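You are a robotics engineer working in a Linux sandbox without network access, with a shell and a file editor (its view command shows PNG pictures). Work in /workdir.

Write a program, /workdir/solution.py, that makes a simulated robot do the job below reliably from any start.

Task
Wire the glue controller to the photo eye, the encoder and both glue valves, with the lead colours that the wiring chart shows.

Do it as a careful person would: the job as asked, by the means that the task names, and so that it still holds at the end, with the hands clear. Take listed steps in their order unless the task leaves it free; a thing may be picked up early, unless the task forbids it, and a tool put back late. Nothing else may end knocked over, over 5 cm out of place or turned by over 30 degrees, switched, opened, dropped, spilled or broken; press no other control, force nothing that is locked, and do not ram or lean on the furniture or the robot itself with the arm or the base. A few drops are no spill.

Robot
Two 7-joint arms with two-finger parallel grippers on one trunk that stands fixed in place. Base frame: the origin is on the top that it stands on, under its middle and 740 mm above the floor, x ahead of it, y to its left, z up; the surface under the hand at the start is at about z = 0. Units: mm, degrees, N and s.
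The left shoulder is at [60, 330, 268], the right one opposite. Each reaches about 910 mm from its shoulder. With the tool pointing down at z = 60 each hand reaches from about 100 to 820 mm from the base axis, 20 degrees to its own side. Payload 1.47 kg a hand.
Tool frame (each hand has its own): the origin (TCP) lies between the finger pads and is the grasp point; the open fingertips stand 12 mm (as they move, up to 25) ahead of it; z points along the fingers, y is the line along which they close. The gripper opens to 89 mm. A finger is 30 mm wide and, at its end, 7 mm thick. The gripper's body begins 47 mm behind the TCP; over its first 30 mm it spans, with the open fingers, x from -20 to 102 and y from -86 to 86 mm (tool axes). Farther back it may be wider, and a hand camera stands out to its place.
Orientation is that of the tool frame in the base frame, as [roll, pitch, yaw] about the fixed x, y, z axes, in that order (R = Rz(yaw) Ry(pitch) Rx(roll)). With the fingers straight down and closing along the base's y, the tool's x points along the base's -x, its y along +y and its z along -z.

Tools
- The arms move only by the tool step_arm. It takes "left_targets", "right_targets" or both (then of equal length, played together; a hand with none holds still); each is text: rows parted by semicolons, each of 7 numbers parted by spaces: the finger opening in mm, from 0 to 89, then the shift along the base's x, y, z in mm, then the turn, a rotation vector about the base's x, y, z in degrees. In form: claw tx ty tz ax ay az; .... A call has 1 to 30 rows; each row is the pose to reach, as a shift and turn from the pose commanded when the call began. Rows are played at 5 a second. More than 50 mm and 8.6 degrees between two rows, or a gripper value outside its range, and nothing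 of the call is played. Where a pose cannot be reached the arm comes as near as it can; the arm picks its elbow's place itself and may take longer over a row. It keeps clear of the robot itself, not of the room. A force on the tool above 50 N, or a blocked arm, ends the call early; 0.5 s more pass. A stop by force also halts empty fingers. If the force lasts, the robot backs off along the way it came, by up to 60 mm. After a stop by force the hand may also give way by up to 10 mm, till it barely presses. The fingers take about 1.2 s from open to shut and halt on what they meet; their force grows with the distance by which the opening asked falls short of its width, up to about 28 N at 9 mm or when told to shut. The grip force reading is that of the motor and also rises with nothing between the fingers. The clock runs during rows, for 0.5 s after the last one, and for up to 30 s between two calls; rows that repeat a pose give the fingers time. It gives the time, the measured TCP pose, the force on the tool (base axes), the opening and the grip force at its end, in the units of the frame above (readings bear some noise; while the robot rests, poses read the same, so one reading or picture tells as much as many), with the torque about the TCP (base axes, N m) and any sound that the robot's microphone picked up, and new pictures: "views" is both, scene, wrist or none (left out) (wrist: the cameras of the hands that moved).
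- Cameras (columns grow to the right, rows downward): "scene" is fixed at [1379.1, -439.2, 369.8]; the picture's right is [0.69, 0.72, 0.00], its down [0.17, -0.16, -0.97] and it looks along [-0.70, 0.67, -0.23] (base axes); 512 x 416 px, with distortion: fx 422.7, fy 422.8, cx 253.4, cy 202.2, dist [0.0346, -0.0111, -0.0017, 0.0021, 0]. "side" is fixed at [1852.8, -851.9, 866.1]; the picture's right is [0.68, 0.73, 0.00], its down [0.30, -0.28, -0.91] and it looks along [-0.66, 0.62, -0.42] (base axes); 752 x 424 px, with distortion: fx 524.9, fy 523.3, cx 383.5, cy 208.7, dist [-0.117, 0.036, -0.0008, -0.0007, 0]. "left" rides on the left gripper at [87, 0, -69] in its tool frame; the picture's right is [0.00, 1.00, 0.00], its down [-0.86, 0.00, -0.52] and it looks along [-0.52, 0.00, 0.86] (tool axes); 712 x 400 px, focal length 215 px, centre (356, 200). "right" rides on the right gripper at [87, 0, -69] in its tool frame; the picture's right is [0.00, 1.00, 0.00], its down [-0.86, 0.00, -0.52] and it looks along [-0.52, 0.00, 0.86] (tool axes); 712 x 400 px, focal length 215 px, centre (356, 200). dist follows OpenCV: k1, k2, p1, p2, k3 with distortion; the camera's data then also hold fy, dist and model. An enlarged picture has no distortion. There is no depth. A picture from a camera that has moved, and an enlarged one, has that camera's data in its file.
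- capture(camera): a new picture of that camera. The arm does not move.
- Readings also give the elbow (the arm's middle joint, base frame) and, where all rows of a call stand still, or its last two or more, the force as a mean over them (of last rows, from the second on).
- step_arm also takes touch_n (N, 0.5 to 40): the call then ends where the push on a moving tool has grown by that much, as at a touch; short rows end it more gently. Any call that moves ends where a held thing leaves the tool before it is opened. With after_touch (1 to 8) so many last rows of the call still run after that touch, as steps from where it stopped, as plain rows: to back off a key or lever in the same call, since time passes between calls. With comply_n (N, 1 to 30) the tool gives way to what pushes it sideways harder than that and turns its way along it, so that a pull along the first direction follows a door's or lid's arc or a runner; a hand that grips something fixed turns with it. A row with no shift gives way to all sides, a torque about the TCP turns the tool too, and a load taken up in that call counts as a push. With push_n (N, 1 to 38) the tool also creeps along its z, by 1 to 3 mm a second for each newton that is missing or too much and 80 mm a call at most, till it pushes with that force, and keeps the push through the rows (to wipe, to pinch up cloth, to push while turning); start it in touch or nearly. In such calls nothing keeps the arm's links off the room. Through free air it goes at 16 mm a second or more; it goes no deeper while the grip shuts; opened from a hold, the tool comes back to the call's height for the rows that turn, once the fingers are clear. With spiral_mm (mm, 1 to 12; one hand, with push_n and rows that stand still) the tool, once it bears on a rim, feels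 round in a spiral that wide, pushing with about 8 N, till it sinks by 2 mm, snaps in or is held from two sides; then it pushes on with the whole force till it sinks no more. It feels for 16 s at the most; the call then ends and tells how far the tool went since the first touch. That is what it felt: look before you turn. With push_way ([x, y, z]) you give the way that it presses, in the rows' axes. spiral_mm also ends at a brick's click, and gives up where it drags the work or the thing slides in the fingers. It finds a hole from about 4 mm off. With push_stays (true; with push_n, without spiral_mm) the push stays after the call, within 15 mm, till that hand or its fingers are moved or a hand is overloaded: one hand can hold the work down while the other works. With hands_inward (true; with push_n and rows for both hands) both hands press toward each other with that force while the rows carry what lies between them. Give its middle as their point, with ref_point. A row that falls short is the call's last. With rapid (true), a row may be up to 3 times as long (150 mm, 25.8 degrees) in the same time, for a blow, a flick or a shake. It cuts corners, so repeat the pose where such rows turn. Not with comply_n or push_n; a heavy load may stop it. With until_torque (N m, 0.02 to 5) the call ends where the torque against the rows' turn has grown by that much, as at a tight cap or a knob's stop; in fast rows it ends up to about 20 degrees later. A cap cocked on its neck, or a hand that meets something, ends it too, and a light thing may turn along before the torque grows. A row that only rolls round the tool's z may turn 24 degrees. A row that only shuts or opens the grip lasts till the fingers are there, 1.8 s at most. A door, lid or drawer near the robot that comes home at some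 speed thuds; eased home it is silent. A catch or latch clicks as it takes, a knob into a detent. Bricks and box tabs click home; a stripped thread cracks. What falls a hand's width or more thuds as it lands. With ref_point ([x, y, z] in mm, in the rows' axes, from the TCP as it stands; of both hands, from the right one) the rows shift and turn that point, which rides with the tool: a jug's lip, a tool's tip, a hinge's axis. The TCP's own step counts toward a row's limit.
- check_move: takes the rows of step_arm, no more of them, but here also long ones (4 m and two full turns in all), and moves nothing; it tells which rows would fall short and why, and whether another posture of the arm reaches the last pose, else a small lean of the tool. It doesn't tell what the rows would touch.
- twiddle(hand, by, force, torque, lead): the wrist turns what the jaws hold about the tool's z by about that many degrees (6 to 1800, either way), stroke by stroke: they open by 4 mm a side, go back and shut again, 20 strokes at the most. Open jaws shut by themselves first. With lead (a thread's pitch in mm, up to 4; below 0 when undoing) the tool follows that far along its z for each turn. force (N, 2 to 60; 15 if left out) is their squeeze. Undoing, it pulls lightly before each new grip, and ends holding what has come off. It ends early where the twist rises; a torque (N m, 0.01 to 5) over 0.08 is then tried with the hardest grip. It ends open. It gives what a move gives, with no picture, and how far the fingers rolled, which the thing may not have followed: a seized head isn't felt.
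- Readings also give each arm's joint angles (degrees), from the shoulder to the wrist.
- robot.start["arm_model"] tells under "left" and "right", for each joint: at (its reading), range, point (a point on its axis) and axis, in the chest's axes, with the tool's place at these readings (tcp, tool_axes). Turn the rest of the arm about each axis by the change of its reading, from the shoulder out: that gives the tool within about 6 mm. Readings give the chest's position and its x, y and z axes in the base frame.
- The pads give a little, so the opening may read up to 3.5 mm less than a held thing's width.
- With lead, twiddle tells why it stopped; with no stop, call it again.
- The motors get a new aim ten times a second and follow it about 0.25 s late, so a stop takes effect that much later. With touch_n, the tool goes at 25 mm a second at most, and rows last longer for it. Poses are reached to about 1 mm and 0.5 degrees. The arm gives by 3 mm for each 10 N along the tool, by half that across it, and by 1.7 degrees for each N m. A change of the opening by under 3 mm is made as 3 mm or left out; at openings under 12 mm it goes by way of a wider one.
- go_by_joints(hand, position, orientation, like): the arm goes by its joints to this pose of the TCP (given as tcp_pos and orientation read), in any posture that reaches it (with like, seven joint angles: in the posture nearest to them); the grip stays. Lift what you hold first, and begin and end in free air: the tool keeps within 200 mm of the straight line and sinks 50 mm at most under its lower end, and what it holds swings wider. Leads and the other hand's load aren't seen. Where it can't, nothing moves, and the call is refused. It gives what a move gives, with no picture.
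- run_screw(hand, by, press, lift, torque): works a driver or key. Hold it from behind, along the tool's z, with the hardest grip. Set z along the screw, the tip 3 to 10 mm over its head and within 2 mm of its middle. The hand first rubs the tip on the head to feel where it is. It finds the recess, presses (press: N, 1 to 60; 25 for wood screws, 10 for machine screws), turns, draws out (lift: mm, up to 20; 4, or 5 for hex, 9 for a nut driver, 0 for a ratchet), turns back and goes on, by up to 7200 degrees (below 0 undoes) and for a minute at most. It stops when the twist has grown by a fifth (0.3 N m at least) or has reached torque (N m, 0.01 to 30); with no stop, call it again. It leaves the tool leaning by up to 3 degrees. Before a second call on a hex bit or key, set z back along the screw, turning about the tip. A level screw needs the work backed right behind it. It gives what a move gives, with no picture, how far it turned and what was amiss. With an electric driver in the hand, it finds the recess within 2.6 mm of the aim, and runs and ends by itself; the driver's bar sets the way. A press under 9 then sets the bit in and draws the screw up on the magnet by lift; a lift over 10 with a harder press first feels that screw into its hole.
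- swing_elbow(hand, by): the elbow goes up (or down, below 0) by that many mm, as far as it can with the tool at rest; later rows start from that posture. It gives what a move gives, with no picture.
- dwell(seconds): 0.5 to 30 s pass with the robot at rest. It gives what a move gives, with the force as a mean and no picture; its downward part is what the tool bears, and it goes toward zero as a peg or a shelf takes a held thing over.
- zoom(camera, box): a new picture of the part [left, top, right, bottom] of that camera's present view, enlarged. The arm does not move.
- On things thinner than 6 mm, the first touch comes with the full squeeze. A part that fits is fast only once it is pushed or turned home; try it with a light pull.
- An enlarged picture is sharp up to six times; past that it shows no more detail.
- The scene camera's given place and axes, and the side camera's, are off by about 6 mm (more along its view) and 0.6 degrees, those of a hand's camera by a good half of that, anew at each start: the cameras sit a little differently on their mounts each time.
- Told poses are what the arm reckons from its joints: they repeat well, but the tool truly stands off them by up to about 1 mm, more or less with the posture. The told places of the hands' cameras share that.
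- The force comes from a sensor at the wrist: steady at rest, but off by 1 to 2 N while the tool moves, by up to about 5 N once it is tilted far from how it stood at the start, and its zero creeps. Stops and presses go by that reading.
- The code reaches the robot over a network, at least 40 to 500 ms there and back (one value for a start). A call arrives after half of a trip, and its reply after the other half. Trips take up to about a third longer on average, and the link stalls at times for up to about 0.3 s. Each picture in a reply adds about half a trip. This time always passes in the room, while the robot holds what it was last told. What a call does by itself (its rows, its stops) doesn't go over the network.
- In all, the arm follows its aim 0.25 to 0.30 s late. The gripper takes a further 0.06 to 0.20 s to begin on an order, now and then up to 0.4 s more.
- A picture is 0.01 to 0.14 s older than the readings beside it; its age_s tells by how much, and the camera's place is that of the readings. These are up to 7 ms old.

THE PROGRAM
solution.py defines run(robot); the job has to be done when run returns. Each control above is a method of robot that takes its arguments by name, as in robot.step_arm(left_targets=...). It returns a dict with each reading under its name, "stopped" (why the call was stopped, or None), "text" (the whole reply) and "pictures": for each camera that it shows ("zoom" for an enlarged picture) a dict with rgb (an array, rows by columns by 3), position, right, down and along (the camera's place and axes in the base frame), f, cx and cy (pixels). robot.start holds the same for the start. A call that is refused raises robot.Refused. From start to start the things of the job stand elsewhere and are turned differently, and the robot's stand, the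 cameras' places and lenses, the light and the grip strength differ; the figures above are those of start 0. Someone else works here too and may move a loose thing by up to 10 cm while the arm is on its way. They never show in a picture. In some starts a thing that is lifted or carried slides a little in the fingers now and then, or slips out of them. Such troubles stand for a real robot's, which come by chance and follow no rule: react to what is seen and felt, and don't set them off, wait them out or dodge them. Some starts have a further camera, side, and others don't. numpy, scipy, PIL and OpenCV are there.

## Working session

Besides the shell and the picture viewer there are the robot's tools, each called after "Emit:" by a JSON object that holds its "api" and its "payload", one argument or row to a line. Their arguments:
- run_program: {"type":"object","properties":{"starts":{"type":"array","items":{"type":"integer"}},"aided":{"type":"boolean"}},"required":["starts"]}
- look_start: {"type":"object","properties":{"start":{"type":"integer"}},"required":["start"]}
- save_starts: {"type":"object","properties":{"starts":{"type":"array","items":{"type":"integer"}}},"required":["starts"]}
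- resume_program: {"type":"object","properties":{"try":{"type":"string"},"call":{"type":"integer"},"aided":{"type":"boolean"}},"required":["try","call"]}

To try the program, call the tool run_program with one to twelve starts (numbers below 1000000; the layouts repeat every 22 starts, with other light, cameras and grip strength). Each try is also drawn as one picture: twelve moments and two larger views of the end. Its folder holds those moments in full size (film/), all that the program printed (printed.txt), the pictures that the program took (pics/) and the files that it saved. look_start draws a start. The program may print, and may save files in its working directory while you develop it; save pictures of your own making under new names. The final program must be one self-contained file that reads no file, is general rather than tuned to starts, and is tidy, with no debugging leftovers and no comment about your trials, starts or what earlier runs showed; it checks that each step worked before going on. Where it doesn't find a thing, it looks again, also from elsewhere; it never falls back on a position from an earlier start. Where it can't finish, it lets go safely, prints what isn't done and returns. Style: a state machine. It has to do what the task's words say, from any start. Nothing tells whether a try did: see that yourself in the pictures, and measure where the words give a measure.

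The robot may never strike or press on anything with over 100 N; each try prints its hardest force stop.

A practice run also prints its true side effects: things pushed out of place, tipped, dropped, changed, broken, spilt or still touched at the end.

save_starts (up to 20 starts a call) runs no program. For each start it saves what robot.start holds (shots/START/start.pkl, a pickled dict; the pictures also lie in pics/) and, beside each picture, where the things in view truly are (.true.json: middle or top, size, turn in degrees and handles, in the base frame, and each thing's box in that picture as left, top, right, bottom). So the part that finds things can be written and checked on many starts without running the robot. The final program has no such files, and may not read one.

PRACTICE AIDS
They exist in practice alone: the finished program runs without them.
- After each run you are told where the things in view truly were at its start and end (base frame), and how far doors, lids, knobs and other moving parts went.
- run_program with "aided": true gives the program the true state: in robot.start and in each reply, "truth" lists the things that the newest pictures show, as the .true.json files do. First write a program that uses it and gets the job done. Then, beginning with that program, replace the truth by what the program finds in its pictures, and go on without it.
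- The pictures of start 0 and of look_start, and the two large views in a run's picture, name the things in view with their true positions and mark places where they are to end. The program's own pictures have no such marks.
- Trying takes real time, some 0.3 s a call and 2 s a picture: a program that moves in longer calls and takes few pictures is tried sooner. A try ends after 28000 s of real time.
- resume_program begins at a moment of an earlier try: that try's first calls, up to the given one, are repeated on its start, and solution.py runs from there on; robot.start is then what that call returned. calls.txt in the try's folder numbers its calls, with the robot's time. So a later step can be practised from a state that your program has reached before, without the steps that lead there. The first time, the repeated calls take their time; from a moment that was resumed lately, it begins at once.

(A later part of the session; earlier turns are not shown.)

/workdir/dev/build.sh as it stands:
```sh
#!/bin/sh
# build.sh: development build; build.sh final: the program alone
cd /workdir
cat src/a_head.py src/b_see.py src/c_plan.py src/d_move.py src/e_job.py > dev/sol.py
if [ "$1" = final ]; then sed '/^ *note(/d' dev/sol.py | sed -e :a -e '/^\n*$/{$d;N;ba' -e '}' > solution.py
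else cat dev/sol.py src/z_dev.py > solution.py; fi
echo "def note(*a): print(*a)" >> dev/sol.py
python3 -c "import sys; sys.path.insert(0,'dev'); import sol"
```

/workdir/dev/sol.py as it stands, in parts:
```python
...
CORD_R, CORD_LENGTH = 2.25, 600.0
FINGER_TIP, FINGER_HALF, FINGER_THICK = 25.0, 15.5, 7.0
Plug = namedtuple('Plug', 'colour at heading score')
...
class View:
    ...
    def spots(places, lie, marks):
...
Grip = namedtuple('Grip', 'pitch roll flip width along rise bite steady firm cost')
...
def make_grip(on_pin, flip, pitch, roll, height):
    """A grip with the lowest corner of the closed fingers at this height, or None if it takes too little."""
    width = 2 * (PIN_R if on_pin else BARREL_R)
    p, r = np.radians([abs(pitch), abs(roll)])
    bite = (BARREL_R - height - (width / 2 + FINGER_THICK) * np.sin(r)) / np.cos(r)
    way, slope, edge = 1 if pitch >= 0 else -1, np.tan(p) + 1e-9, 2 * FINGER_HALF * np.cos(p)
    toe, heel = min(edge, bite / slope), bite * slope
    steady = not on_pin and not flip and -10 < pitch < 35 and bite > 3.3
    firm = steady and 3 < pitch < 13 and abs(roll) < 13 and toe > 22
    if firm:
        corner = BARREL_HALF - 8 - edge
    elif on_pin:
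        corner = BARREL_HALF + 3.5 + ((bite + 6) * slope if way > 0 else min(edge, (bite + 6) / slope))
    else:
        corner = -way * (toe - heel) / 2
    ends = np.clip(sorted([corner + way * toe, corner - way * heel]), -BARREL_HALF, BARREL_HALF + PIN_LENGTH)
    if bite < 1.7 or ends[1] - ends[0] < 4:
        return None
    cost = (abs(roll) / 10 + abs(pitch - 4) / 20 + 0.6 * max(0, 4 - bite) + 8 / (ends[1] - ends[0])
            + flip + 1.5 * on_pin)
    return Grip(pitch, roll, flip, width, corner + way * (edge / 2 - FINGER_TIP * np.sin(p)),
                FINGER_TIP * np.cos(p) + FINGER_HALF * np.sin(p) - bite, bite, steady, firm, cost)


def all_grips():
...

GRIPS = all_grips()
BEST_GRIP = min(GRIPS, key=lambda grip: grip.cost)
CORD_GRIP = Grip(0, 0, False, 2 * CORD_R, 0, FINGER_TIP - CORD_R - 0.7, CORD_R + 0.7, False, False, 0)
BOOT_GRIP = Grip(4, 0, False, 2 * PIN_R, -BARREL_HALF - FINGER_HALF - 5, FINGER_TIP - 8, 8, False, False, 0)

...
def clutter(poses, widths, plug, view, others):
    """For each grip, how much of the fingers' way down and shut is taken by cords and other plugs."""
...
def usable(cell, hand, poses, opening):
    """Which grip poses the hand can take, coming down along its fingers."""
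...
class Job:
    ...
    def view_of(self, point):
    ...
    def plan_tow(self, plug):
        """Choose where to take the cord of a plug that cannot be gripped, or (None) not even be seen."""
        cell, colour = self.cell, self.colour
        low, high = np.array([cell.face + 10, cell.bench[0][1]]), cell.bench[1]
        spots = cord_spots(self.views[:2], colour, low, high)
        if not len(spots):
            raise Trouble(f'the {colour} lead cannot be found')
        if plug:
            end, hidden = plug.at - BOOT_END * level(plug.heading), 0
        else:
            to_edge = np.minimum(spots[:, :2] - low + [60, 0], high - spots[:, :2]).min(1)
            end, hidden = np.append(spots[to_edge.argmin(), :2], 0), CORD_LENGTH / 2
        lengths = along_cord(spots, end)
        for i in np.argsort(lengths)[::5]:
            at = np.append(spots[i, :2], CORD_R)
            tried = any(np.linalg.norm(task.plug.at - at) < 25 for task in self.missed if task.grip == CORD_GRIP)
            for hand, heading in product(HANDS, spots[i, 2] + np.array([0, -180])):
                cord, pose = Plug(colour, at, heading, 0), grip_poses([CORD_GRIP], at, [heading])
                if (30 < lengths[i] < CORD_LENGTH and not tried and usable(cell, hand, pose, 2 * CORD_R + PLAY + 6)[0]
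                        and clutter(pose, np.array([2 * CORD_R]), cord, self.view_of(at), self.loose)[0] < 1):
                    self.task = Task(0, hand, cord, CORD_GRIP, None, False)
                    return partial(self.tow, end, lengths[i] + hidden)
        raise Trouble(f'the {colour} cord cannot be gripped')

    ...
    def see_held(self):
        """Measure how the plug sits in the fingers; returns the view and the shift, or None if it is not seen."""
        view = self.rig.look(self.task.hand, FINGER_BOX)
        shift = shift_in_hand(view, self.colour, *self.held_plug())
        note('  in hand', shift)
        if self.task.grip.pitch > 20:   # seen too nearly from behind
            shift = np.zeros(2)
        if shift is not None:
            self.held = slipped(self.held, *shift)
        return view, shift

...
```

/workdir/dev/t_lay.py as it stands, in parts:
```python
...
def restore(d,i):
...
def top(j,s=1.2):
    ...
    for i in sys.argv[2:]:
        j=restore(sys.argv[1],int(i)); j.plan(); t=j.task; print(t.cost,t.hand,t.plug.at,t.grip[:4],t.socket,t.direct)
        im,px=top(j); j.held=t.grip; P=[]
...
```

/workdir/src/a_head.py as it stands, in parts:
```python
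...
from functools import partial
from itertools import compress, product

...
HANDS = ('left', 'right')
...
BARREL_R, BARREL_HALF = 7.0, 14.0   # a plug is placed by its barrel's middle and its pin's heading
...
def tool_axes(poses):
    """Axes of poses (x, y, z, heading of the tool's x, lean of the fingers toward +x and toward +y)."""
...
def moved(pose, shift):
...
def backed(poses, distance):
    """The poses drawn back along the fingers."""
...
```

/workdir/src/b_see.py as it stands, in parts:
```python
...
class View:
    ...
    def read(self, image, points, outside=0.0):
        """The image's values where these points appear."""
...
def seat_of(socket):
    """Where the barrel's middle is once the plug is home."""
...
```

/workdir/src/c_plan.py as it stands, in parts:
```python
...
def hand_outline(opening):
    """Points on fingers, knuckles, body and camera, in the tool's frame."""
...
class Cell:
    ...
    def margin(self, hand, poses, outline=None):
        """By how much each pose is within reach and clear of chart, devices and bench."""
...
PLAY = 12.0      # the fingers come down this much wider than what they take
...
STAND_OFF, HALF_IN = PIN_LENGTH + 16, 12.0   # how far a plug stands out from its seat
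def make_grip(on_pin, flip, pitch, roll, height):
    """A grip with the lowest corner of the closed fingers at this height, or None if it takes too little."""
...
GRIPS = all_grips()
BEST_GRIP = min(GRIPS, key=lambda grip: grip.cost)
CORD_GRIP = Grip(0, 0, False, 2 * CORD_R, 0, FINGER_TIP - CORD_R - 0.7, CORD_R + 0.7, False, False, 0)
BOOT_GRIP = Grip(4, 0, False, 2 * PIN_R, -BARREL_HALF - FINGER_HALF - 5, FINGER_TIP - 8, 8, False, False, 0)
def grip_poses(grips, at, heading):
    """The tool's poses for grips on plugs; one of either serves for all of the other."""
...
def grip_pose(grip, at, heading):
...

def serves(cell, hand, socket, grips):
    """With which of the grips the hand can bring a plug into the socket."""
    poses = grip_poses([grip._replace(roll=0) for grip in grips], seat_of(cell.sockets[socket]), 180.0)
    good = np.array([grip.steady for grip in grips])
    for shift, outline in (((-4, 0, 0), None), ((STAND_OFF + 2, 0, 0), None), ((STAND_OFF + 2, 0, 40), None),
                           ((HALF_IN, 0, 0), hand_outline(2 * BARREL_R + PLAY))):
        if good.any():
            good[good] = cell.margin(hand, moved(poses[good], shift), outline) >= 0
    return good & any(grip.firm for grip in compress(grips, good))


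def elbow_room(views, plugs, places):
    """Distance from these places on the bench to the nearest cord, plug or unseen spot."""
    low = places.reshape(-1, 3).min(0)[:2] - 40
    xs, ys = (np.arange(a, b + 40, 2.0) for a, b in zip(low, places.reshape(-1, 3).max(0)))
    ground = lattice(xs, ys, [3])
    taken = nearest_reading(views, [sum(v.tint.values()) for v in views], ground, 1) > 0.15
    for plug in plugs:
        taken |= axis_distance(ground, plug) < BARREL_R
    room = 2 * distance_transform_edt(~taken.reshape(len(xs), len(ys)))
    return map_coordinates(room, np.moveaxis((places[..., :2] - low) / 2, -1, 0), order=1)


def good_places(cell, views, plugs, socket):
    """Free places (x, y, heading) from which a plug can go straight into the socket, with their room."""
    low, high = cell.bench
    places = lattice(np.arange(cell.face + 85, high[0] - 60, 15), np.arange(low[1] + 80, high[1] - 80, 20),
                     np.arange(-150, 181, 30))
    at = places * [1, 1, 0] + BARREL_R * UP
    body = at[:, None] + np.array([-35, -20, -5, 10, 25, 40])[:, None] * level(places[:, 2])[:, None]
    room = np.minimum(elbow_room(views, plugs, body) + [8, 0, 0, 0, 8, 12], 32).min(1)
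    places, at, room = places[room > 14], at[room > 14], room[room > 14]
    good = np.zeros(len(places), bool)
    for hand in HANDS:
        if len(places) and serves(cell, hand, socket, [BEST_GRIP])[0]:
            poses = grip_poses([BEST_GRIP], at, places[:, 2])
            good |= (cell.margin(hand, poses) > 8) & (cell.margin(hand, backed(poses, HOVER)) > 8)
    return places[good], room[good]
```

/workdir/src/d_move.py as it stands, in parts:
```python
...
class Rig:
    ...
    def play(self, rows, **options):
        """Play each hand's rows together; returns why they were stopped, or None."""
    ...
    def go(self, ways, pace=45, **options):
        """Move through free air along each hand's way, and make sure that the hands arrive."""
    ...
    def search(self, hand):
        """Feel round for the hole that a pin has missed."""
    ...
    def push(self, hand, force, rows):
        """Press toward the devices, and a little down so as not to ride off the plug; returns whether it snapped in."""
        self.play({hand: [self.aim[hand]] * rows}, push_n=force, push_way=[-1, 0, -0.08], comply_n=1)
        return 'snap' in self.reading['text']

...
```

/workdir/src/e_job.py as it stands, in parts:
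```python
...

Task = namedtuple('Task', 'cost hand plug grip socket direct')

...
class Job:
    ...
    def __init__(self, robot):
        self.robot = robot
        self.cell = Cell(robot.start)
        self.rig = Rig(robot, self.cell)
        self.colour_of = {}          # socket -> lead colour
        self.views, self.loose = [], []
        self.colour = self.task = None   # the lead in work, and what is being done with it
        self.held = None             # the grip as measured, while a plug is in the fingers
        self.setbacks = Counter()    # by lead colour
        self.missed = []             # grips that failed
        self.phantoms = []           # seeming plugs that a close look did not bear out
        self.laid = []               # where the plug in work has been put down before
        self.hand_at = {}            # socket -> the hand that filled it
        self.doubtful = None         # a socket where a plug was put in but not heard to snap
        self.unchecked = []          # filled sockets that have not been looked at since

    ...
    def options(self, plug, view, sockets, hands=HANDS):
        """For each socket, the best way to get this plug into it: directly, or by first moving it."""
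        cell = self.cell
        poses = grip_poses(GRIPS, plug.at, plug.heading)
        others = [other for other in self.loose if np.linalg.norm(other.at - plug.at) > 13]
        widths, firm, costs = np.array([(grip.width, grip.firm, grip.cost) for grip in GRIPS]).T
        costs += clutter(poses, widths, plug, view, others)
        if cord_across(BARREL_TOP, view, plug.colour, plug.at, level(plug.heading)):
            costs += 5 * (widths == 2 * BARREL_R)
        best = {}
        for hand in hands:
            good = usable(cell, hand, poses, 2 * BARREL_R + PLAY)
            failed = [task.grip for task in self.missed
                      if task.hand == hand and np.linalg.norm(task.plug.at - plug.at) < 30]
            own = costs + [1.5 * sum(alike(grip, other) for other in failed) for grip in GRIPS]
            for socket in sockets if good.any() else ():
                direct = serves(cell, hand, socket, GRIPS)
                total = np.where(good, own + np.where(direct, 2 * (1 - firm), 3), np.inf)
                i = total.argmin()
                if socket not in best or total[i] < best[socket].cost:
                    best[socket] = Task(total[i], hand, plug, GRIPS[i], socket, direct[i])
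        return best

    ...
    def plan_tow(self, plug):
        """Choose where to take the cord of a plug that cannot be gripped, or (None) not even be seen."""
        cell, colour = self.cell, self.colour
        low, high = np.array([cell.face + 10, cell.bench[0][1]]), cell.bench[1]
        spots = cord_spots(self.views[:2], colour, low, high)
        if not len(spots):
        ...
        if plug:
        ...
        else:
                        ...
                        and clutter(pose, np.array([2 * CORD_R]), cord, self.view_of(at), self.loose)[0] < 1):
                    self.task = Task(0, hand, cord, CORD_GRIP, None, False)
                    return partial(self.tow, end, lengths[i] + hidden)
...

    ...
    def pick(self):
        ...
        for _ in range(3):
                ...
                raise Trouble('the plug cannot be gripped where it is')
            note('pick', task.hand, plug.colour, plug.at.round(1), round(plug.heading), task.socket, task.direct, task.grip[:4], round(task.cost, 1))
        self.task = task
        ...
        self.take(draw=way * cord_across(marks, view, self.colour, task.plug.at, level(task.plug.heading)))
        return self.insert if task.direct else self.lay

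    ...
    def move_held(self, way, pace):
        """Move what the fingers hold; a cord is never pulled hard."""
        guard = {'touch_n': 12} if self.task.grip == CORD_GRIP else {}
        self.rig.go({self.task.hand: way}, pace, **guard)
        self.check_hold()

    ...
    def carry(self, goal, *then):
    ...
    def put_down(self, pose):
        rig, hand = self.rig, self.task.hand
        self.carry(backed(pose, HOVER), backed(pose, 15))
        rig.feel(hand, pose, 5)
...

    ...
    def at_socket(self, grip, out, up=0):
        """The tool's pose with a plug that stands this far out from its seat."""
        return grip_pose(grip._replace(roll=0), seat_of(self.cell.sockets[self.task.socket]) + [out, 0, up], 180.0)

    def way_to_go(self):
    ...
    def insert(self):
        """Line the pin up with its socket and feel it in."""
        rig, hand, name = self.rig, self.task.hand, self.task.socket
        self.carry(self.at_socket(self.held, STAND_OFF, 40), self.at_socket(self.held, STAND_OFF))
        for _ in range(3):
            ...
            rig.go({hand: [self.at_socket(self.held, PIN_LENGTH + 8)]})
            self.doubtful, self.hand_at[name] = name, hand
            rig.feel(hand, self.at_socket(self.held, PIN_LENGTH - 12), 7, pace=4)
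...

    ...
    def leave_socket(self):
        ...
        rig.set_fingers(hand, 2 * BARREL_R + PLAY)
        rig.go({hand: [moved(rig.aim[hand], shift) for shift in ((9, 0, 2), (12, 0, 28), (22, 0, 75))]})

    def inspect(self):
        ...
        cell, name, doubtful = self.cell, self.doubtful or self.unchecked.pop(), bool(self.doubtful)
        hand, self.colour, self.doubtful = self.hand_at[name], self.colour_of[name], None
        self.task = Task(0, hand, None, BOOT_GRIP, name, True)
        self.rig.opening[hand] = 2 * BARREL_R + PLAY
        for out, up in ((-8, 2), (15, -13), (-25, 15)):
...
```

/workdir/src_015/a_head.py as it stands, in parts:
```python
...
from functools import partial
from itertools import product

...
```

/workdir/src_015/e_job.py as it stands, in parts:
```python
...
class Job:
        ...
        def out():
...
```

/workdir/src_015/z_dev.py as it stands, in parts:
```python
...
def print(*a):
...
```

View /workdir/view/show.png

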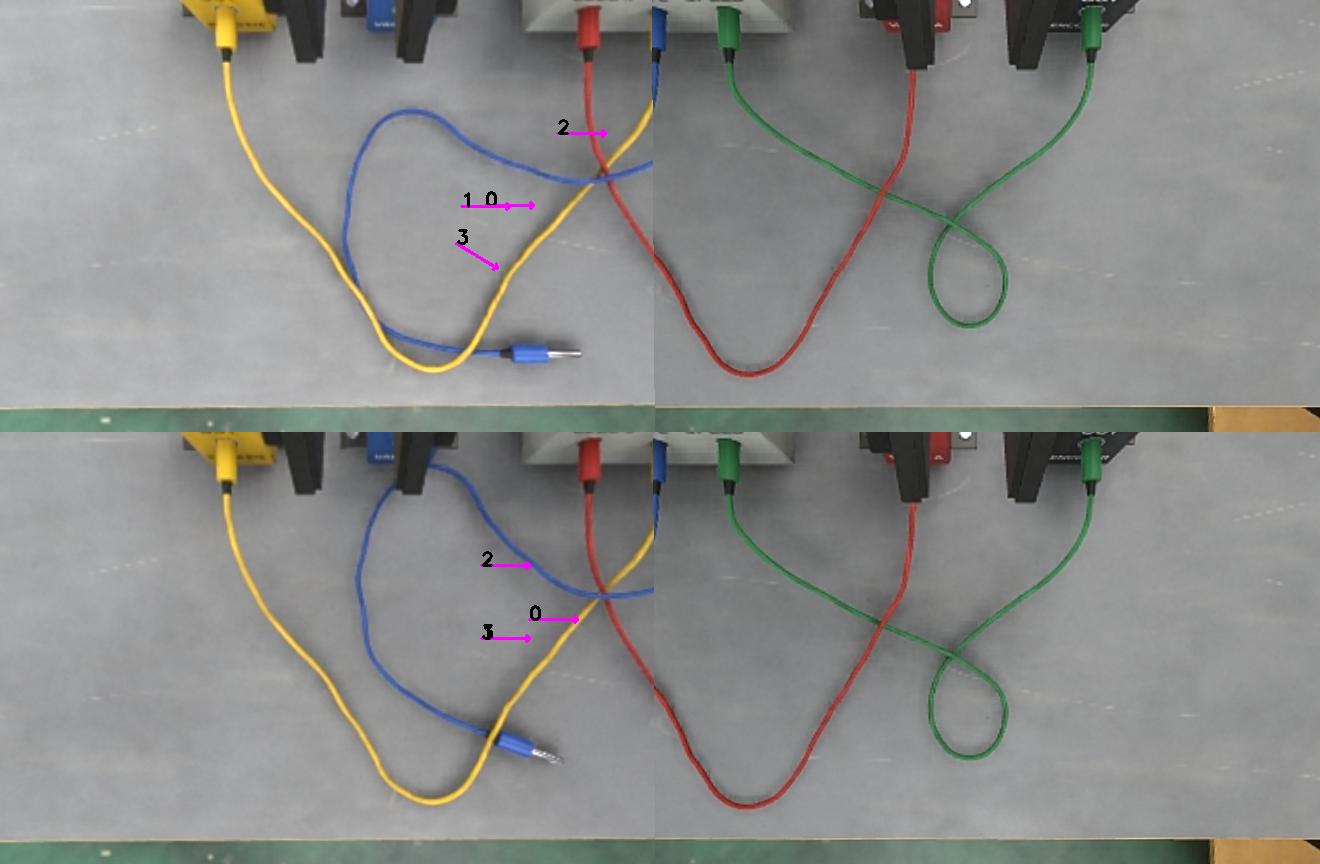

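```bash
cd /workdir && python3 - <<'EOF'
def sub(path, old, new, n=1):
    s=open(path).read(); assert s.count(old)==n, (path, old[:60], s.count(old))
    open(path,'w').write(s.replace(old,new))
P='src/c_plan.py'; J='src/e_job.py'; M='src/d_move.py'
s=open(P).read()
a=s.index('def serves('); b=s.index('def elbow_room')
s=s[:a]+'''def socket_rolls(cell, hand, socket, grips):
    """For each grip, the least roll about the plug with which the hand brings it into the socket, or NaN."""
    rolls = np.full(len(grips), np.nan)
    for roll in (0, 12, -12, 22, -22, 32, -32):
        poses = grip_poses([grip._replace(roll=roll) for grip in grips], seat_of(cell.sockets[socket]), 180.0)
        good = np.isnan(rolls) & [grip.steady for grip in grips]
        for shift, outline in (((-4, 0, 0), None), ((STAND_OFF + 2, 0, 0), None), ((STAND_OFF + 2, 0, 40), None),
                               ((HALF_IN, 0, 0), hand_outline(2 * BARREL_R + PLAY))):
            if good.any():
                good[good] = cell.margin(hand, moved(poses[good], shift), outline) >= 0
        rolls[good] = roll
    return rolls


'''+s[b:]
open(P,'w').write(s)
sub(P, '''    good = np.zeros(len(places), bool)
    for hand in HANDS:
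        if len(places) and serves(cell, hand, socket, [BEST_GRIP])[0]:
            poses = grip_poses([BEST_GRIP], at, places[:, 2])
''','''    good = np.zeros(len(places), bool)
    for hand in HANDS:
        if len(places) and np.isfinite(socket_rolls(cell, hand, socket, [BEST_GRIP])[0]):
            poses = grip_poses([BEST_GRIP], at, places[:, 2])
''')
sub('src/a_head.py', 'from itertools import compress, product', 'from itertools import product')
sub(M, '''        """Press toward the devices, and a little down so as not to ride off the plug; returns whether it snapped in."""
        self.play({hand: [self.aim[hand]] * rows}, push_n=force, push_way=[-1, 0, -0.08], comply_n=1)
''','''        """Press toward the devices, and a little onto the plug so as not to ride off it; returns whether it snapped."""
        way = 0.08 * tool_axes(self.aim[hand])[0, :, 2] - [1, 0, 0]
        self.play({hand: [self.aim[hand]] * rows}, push_n=force, push_way=way.tolist(), comply_n=1)
''')
sub(J, "Task = namedtuple('Task', 'cost hand plug grip socket direct')", "# roll: the hand's roll about the plug at the socket; NaN if the plug first has to be moved.\nTask = namedtuple('Task', 'cost hand plug grip socket roll')")
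sub(J, '''                direct = serves(cell, hand, socket, GRIPS)
                total = np.where(good, own + np.where(direct, 2 * (1 - firm), 3), np.inf)
''','''                rolls = socket_rolls(cell, hand, socket, GRIPS)
                total = np.where(good, own + np.fmin(2 * (1 - firm) + abs(rolls) / 35, 3), np.inf)
''')
sub(J, "GRIPS[i], socket, direct[i])", "GRIPS[i], socket, rolls[i])")
sub(J, "task.socket, task.direct, task.grip[:4]", "task.socket, task.roll, task.grip[:4]")
sub(J, "return self.insert if task.direct else self.lay", "return self.lay if np.isnan(task.roll) else self.insert")
sub(J, "Task(0, hand, cord, CORD_GRIP, None, False)", "Task(0, hand, cord, CORD_GRIP, None, np.nan)")
sub(J, "        self.hand_at = {}            # socket -> the hand that filled it\n", "")
sub(J, '''        return grip_pose(grip._replace(roll=0), seat_of(self.cell.sockets[self.task.socket]) + [out, 0, up], 180.0)
''','''        seat = seat_of(self.cell.sockets[self.task.socket])
        return grip_pose(grip._replace(roll=self.task.roll), seat + [out, 0, up], 180.0)
''')
sub(J, "self.doubtful, self.hand_at[name] = name, hand", "self.doubtful = name")
sub(J, '''        rig, hand, name = self.rig, self.task.hand, self.task.socket
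        self.carry(self.at''','''        rig, hand = self.rig, self.task.hand
        self.carry(self.at''')
sub(J, "            self.doubtful = name\n", "            self.doubtful = self.task.socket\n")
sub(J, '''        rig.go({hand: [moved(rig.aim[hand], shift) for shift in ((9, 0, 2), (12, 0, 28), (22, 0, 75))]})
''','''        clear = backed(moved(rig.aim[hand], (10, 0, 0)), 28)
        rig.go({hand: [moved(rig.aim[hand], (9, 0, 1)), clear, moved(clear, (8, 0, 47))]})
''')
sub(J, '''        hand, self.colour, self.doubtful = self.hand_at[name], self.colour_of[name], None
        self.task = Task(0, hand, None, BOOT_GRIP, name, True)
''','''        self.colour, self.doubtful = self.colour_of[name], None
        pose = grip_pose(BOOT_GRIP, seat_of(cell.sockets[name]) + [HALF_IN, 0, 0], 180.0)
        hand = max(HANDS, key=lambda hand: cell.margin(hand, pose)[0])
        self.task = Task(0, hand, None, BOOT_GRIP, name, 0)
''')
EOF
sh dev/build.sh && sed -i 's/t.socket,t.direct/t.socket,t.roll/' dev/t_lay.py && cat > dev/t_serve.py <<'EOF'
from t_lay import *
import glob,os
for d in sorted(glob.glob('/workdir/runs/015_start*')):
    d=os.path.basename(d); i=int(re.search(r'\[(\d+)\] loose',open(f'/workdir/runs/{d}/notes.txt').read())[1]); j=restore(d,i); c=j.cell; out=[]
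    for n in c.sockets:
        c.filled=set(c.sockets)-{n}
        gs=[sol.make_grip(False,False,p,0,-0.2) for p in (4,17,25,33)]
        if n in('VALVE B','PHOTO EYE','GLUE 1','TRIGGER'): out.append(n[:1]+n[-1]+':'+' '.join(h[0]+','.join('-' if np.isnan(r) else str(int(r)) for r in sol.socket_rolls(c,h,n,gs)) for h in sol.HANDS))
    print(d[9:],c.chart.top[:2],' | '.join(out))
EOF
python3 dev/t_serve.py; python3 dev/t_lay.py 015_start12 191 223 165
```

```text
0 [272.  10.] G1:l0,0,12,- r-12,-22,-,- | TR:l0,0,12,- r-22,-,-,- | PE:l32,-,-,- r0,0,-,- | VB:l12,22,-,- r0,0,-,-
1 [236.  98.] G1:l0,0,12,- r-12,-22,-,- | TR:l0,0,0,- r-22,-,-,- | PE:l32,-,-,- r0,0,-,- | VB:l12,22,-,- r0,0,-,-
12 [246.  74.] G1:l0,0,12,- r-12,-22,-,- | TR:l0,0,0,- r-22,-32,-,- | PE:l32,-,-,- r0,0,-,- | VB:l12,22,-,- r0,0,-,-
13 [276.  18.] G1:l0,0,12,- r-12,-22,-,- | TR:l0,0,0,- r-22,-,-,- | PE:l32,-,-,- r0,0,-,- | VB:l12,22,-,- r0,0,-,-
15 [222. -26.] G1:l0,0,12,- r-12,-22,-,- | TR:l0,0,0,- r-22,-,-,- | PE:l32,-,-,- r0,0,-,- | VB:l12,22,-,- r0,0,-,-
16 [258.  66.] G1:l0,0,22,- r-12,-22,-,- | TR:l0,0,12,- r-22,-,-,- | PE:l32,-,-,- r0,0,-,- | VB:l12,22,-,- r0,0,-,-
20 [254. -14.] G1:l0,0,12,- r-12,-22,-,- | TR:l0,0,12,- r-22,-,-,- | PE:l32,-,-,- r0,0,-,- | VB:l12,22,-,- r0,0,-,-
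4 [178. 130.] G1:l0,0,12,- r-12,-22,-,- | TR:l0,0,12,- r-22,-,-,- | PE:l32,-,-,- r0,0,-,- | VB:l12,22,-,- r0,0,-,-
6 [256.  -6.] G1:l0,0,12,- r-12,-22,-,- | TR:l0,0,0,- r-22,-32,-,- | PE:l32,-,-,- r0,0,-,- | VB:l12,22,-,- r0,0,-,-
7 [240. -30.] G1:l0,0,12,- r-12,-22,-,- | TR:l0,0,0,- r-22,-32,-,- | PE:l32,-,-,- r0,0,-,- | VB:l12,22,-,- r0,0,-,-
8.30481472773914 left [832.  39.   7.] (-8, -24, False, 6.4) VALVE B nan
  laid [712. 228.  31. -90.   0.  -8.]
  laid [712.   8.  31. -90.   0.  -8.]
  laid [ 756.  226.   31. -121.    6.  -13.]
  laid [707. -12.  31. -91.  12.  -8.]
6.201886792521182 left [777.  34.   7.] (0, -12, False, 6.4) VALVE B nan
  laid [697.  41.  27. -90.   0.   0.]
  laid [712. 221.  27. -90.   0.   0.]
  laid [710.   1.  27. -90.   6.   0.]
  laid [ 784.  206.   27. -150.    3.   -5.]
1.6 left [773.  56.   7.] (4, -12, False, 14.0) GLUE 2 0.0
  laid [ 691.  158.   29. -120.    2.    3.]
  laid [667.  17.  29. -90.   0.   4.]
  laid [ 751.  198.   29. -120.    2.    3.]
  laid [ 732.  102.   29. -150.    3.    2.]
```

```bash
cd /workdir && python3 - <<'EOF'
def sub(path, old, new, n=1):
    s=open(path).read(); assert s.count(old)==n, (path, old[:60], s.count(old))
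    open(path,'w').write(s.replace(old,new))
P='src/c_plan.py'; J='src/e_job.py'
sub(P,"good[good] = cell.margin(hand, moved(poses[good], shift), outline) >= 0\n        rolls","good[good] = cell.margin(hand, moved(poses[good], shift), outline) >= 3\n        rolls")
sub(P,"[8, 0, 0, 0, 8, 12], 32)","[8, 0, 0, 0, 8, 12], 27)")
sub(J,'''        """Move what the fingers hold; a cord is never pulled hard."""
        guard = {'touch_n': 12} if self.task.grip == CORD_GRIP else {}
''','''        """Move what the fingers hold; across the bench, where it may snag, it is never pulled hard."""
        guard = {'touch_n': 15} if np.isnan(self.task.roll) else {}
''')
EOF
sh dev/build.sh && python3 dev/t_serve.py | cut -c1-140 && python3 dev/t_lay.py 015_start12 191 && python3 dev/replay.py | head -9
```

```text
0 [272.  10.] G1:l0,0,-,- r-12,-22,-,- | TR:l0,0,-,- r-22,-,-,- | PE:l32,-,-,- r0,-,-,- | VB:l12,-,-,- r0,-,-,-
1 [236.  98.] G1:l0,0,-,- r-12,-22,-,- | TR:l0,0,-,- r-22,-,-,- | PE:l32,-,-,- r0,-,-,- | VB:l12,-,-,- r0,-,-,-
12 [246.  74.] G1:l0,0,-,- r-12,-22,-,- | TR:l0,0,-,- r-22,-,-,- | PE:l32,-,-,- r0,-,-,- | VB:l12,-,-,- r0,-,-,-
13 [276.  18.] G1:l0,0,-,- r-12,-22,-,- | TR:l0,0,-,- r-22,-,-,- | PE:l32,-,-,- r0,-,-,- | VB:l12,-,-,- r0,-,-,-
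15 [222. -26.] G1:l0,0,-,- r-12,-22,-,- | TR:l0,0,-,- r-22,-,-,- | PE:l32,-,-,- r0,-,-,- | VB:l12,-,-,- r0,-,-,-
16 [258.  66.] G1:l0,0,-,- r-12,-32,-,- | TR:l0,0,-,- r-22,-,-,- | PE:l32,-,-,- r0,-,-,- | VB:l12,-,-,- r0,-,-,-
20 [254. -14.] G1:l0,0,-,- r-12,-32,-,- | TR:l0,0,-,- r-22,-,-,- | PE:l-,-,-,- r0,-,-,- | VB:l12,-,-,- r0,-,-,-
4 [178. 130.] G1:l0,0,-,- r-12,-32,-,- | TR:l0,0,-,- r-22,-,-,- | PE:l32,-,-,- r0,-,-,- | VB:l12,-,-,- r0,-,-,-
6 [256.  -6.] G1:l0,0,-,- r-12,-22,-,- | TR:l0,0,-,- r-22,-,-,- | PE:l32,-,-,- r0,-,-,- | VB:l12,-,-,- r0,-,-,-
7 [240. -30.] G1:l0,0,-,- r-12,-22,-,- | TR:l0,0,-,- r-22,-,-,- | PE:l32,-,-,- r0,-,-,- | VB:l12,-,-,- r0,-,-,-
8.30481472773914 left [832.  39.   7.] (-8, -24, False, 6.4) VALVE B nan
  laid [727. 228.  31. -90.   0.  -8.]
  laid [ 726.   26.   31. -121.    6.  -13.]
  laid [ 670.   83.   31. -120.   -4.   -7.]
  laid [707. -12.  31. -91.  12.  -8.]
red [751. 281.   7.] left [750. 338.   2.] 90.0 (array([750.24283182, 304.48819797,   7.        ]), np.float64(33.51378876849597)) 0.3
red None left [742. 532.   2.] 97.5 (array([810.5, 536. ,   0. ]), np.float64(436.6683924112073)) 0.7
yellow [640.  -8.   7.] left [642. -64.   2.] 97.5 (array([640.33805635, -31.9987939 ,   7.        ]), np.float64(32.075151465683305)) 0.3
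yellow None left [642. -74.   2.] 97.5 (array([638.5, -42. ,   0. ]), np.float64(332.2500309931942)) 0.7
green [674. 180.   7.] left [666. 234.   2.] 97.5 (array([670.18124061, 204.1142001 ,   7.        ]), np.float64(30.112668300563094)) 0.2
green None left [636. 432.   2.] 97.5 (array([632.5, 462. ,   0. ]), np.float64(330.2664919008431)) 0.5
blue the blue cord cannot be gripped
blue the blue cord cannot be gripped
Task(cost=np.float64(0.4), hand='right', plug=Plug(colour='yellow', at=array([639.50046843,  -8.01341405,   7.        ]), heading=np.float64(92.0), score=1.6940637826919556), grip=Grip(pitch=4, roll=0, flip=False, width=14.0, along=np.float64(-11.206154622630407), rise=np.float64(18.820326599529547), bite=np.float64(7.2), steady=np.True_, firm=np.True_, cost=np.float64(0.4)), socket='PHOTO EYE', roll=np.float64(0.0))
Traceback (most recent call last):
  File "/workdir/dev/replay.py", line 26, in <module>
    if sol.serves(c,h,n,4):
       ^^^^^^^^^^
AttributeError: module 'sol' has no attribute 'serves'
```

```bash
cd /workdir && python3 - <<'EOF'
def sub(path, old, new, n=1):
    s=open(path).read(); assert s.count(old)==n, (path, old[:60], s.count(old))
    open(path,'w').write(s.replace(old,new))
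P='src/c_plan.py'; J='src/e_job.py'
sub(P,"-10 < pitch < 35","-10 < pitch < 20")
sub(P,'''GRIPS = all_grips()
''','''def cord_grip(pitch):
    p, bite = np.radians(pitch), CORD_R + 0.7
    return Grip(pitch, 0, False, 2 * CORD_R, np.sign(p) * FINGER_HALF * np.cos(p) - FINGER_TIP * np.sin(p),
                FINGER_TIP * np.cos(p) + FINGER_HALF * abs(np.sin(p)) - bite, bite, False, False, 0)


GRIPS = all_grips()
''')
sub(P,"CORD_GRIP = Grip(0, 0, False, 2 * CORD_R, 0, FINGER_TIP - CORD_R - 0.7, CORD_R + 0.7, False, False, 0)\n","CORD_GRIPS = [cord_grip(pitch) for pitch in (0, 13, -13, 25, -25)]\n")
sub(J,'''            tried = any(np.linalg.norm(task.plug.at - at) < 25 for task in self.missed if task.grip == CORD_GRIP)
            for hand, heading in product(HANDS, spots[i, 2] + np.array([0, -180])):
                cord, pose = Plug(colour, at, heading, 0), grip_poses([CORD_GRIP], at, [heading])
                if (30 < lengths[i] < CORD_LENGTH and not tried and usable(cell, hand, pose, 2 * CORD_R + PLAY + 6)[0]
                        and clutter(pose, np.array([2 * CORD_R]), cord, self.view_of(at), self.loose)[0] < 1):
                    self.task = Task(0, hand, cord, CORD_GRIP, None, np.nan)
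''','''            tried = any(np.linalg.norm(task.plug.at - at) < 25 for task in self.missed if task.grip in CORD_GRIPS)
            if tried or not 30 < lengths[i] < CORD_LENGTH:
                continue
            for grip, hand, heading in product(CORD_GRIPS, HANDS, spots[i, 2] + np.array([0, -180])):
                cord, pose = Plug(colour, at, heading, 0), grip_poses([grip], at, [heading])
                if (usable(cell, hand, pose, grip.width + PLAY + 6)[0]
                        and clutter(pose, np.array([grip.width]), cord, self.view_of(at), self.loose)[0] < 1):
                    self.task = Task(0, hand, cord, grip, None, np.nan)
''')
sub(J,'''        if self.task.grip.pitch > 20:   # seen too nearly from behind
            shift = np.zeros(2)
''','')
EOF
sh dev/build.sh && python3 dev/replay.py 2>&1| head -8 | cut -c1-150; grep -n "CORD_GRIP\b" src/*.py; python3 -m pyflakes dev/sol.py 2>&1 | head
```

```text
red [751. 281.   7.] left [750. 338.   2.] 90.0 (array([750.24283182, 304.48819797,   7.        ]), np.float64(33.51378876849597)) 0.3
red None left [786. 588.   2.] -30.0 (array([810.5, 536. ,   0. ]), np.float64(357.446434084353)) 0.8
yellow [640.  -8.   7.] left [642. -64.   2.] 97.5 (array([640.33805635, -31.9987939 ,   7.        ]), np.float64(32.075151465683305)) 0.4
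yellow None left [642. -74.   2.] 97.5 (array([638.5, -42. ,   0. ]), np.float64(332.2500309931942)) 0.7
green [674. 180.   7.] left [666. 234.   2.] 97.5 (array([670.18124061, 204.1142001 ,   7.        ]), np.float64(30.112668300563094)) 0.2
green None left [636. 432.   2.] 97.5 (array([632.5, 462. ,   0. ]), np.float64(330.2664919008431)) 0.5
blue [760.  80.   7.] right [ 776. -120.    2.] 82.5 (array([761.75506134,  56.05200297,   7.        ]), np.float64(176.69918695147578)) 0.7
blue None right [ 824. -226.    2.] 30.0 (array([ 844.5, -198. ,    0. ]), np.float64(334.4103010681705)) 1.1
python3.13: No module named pyflakes
```

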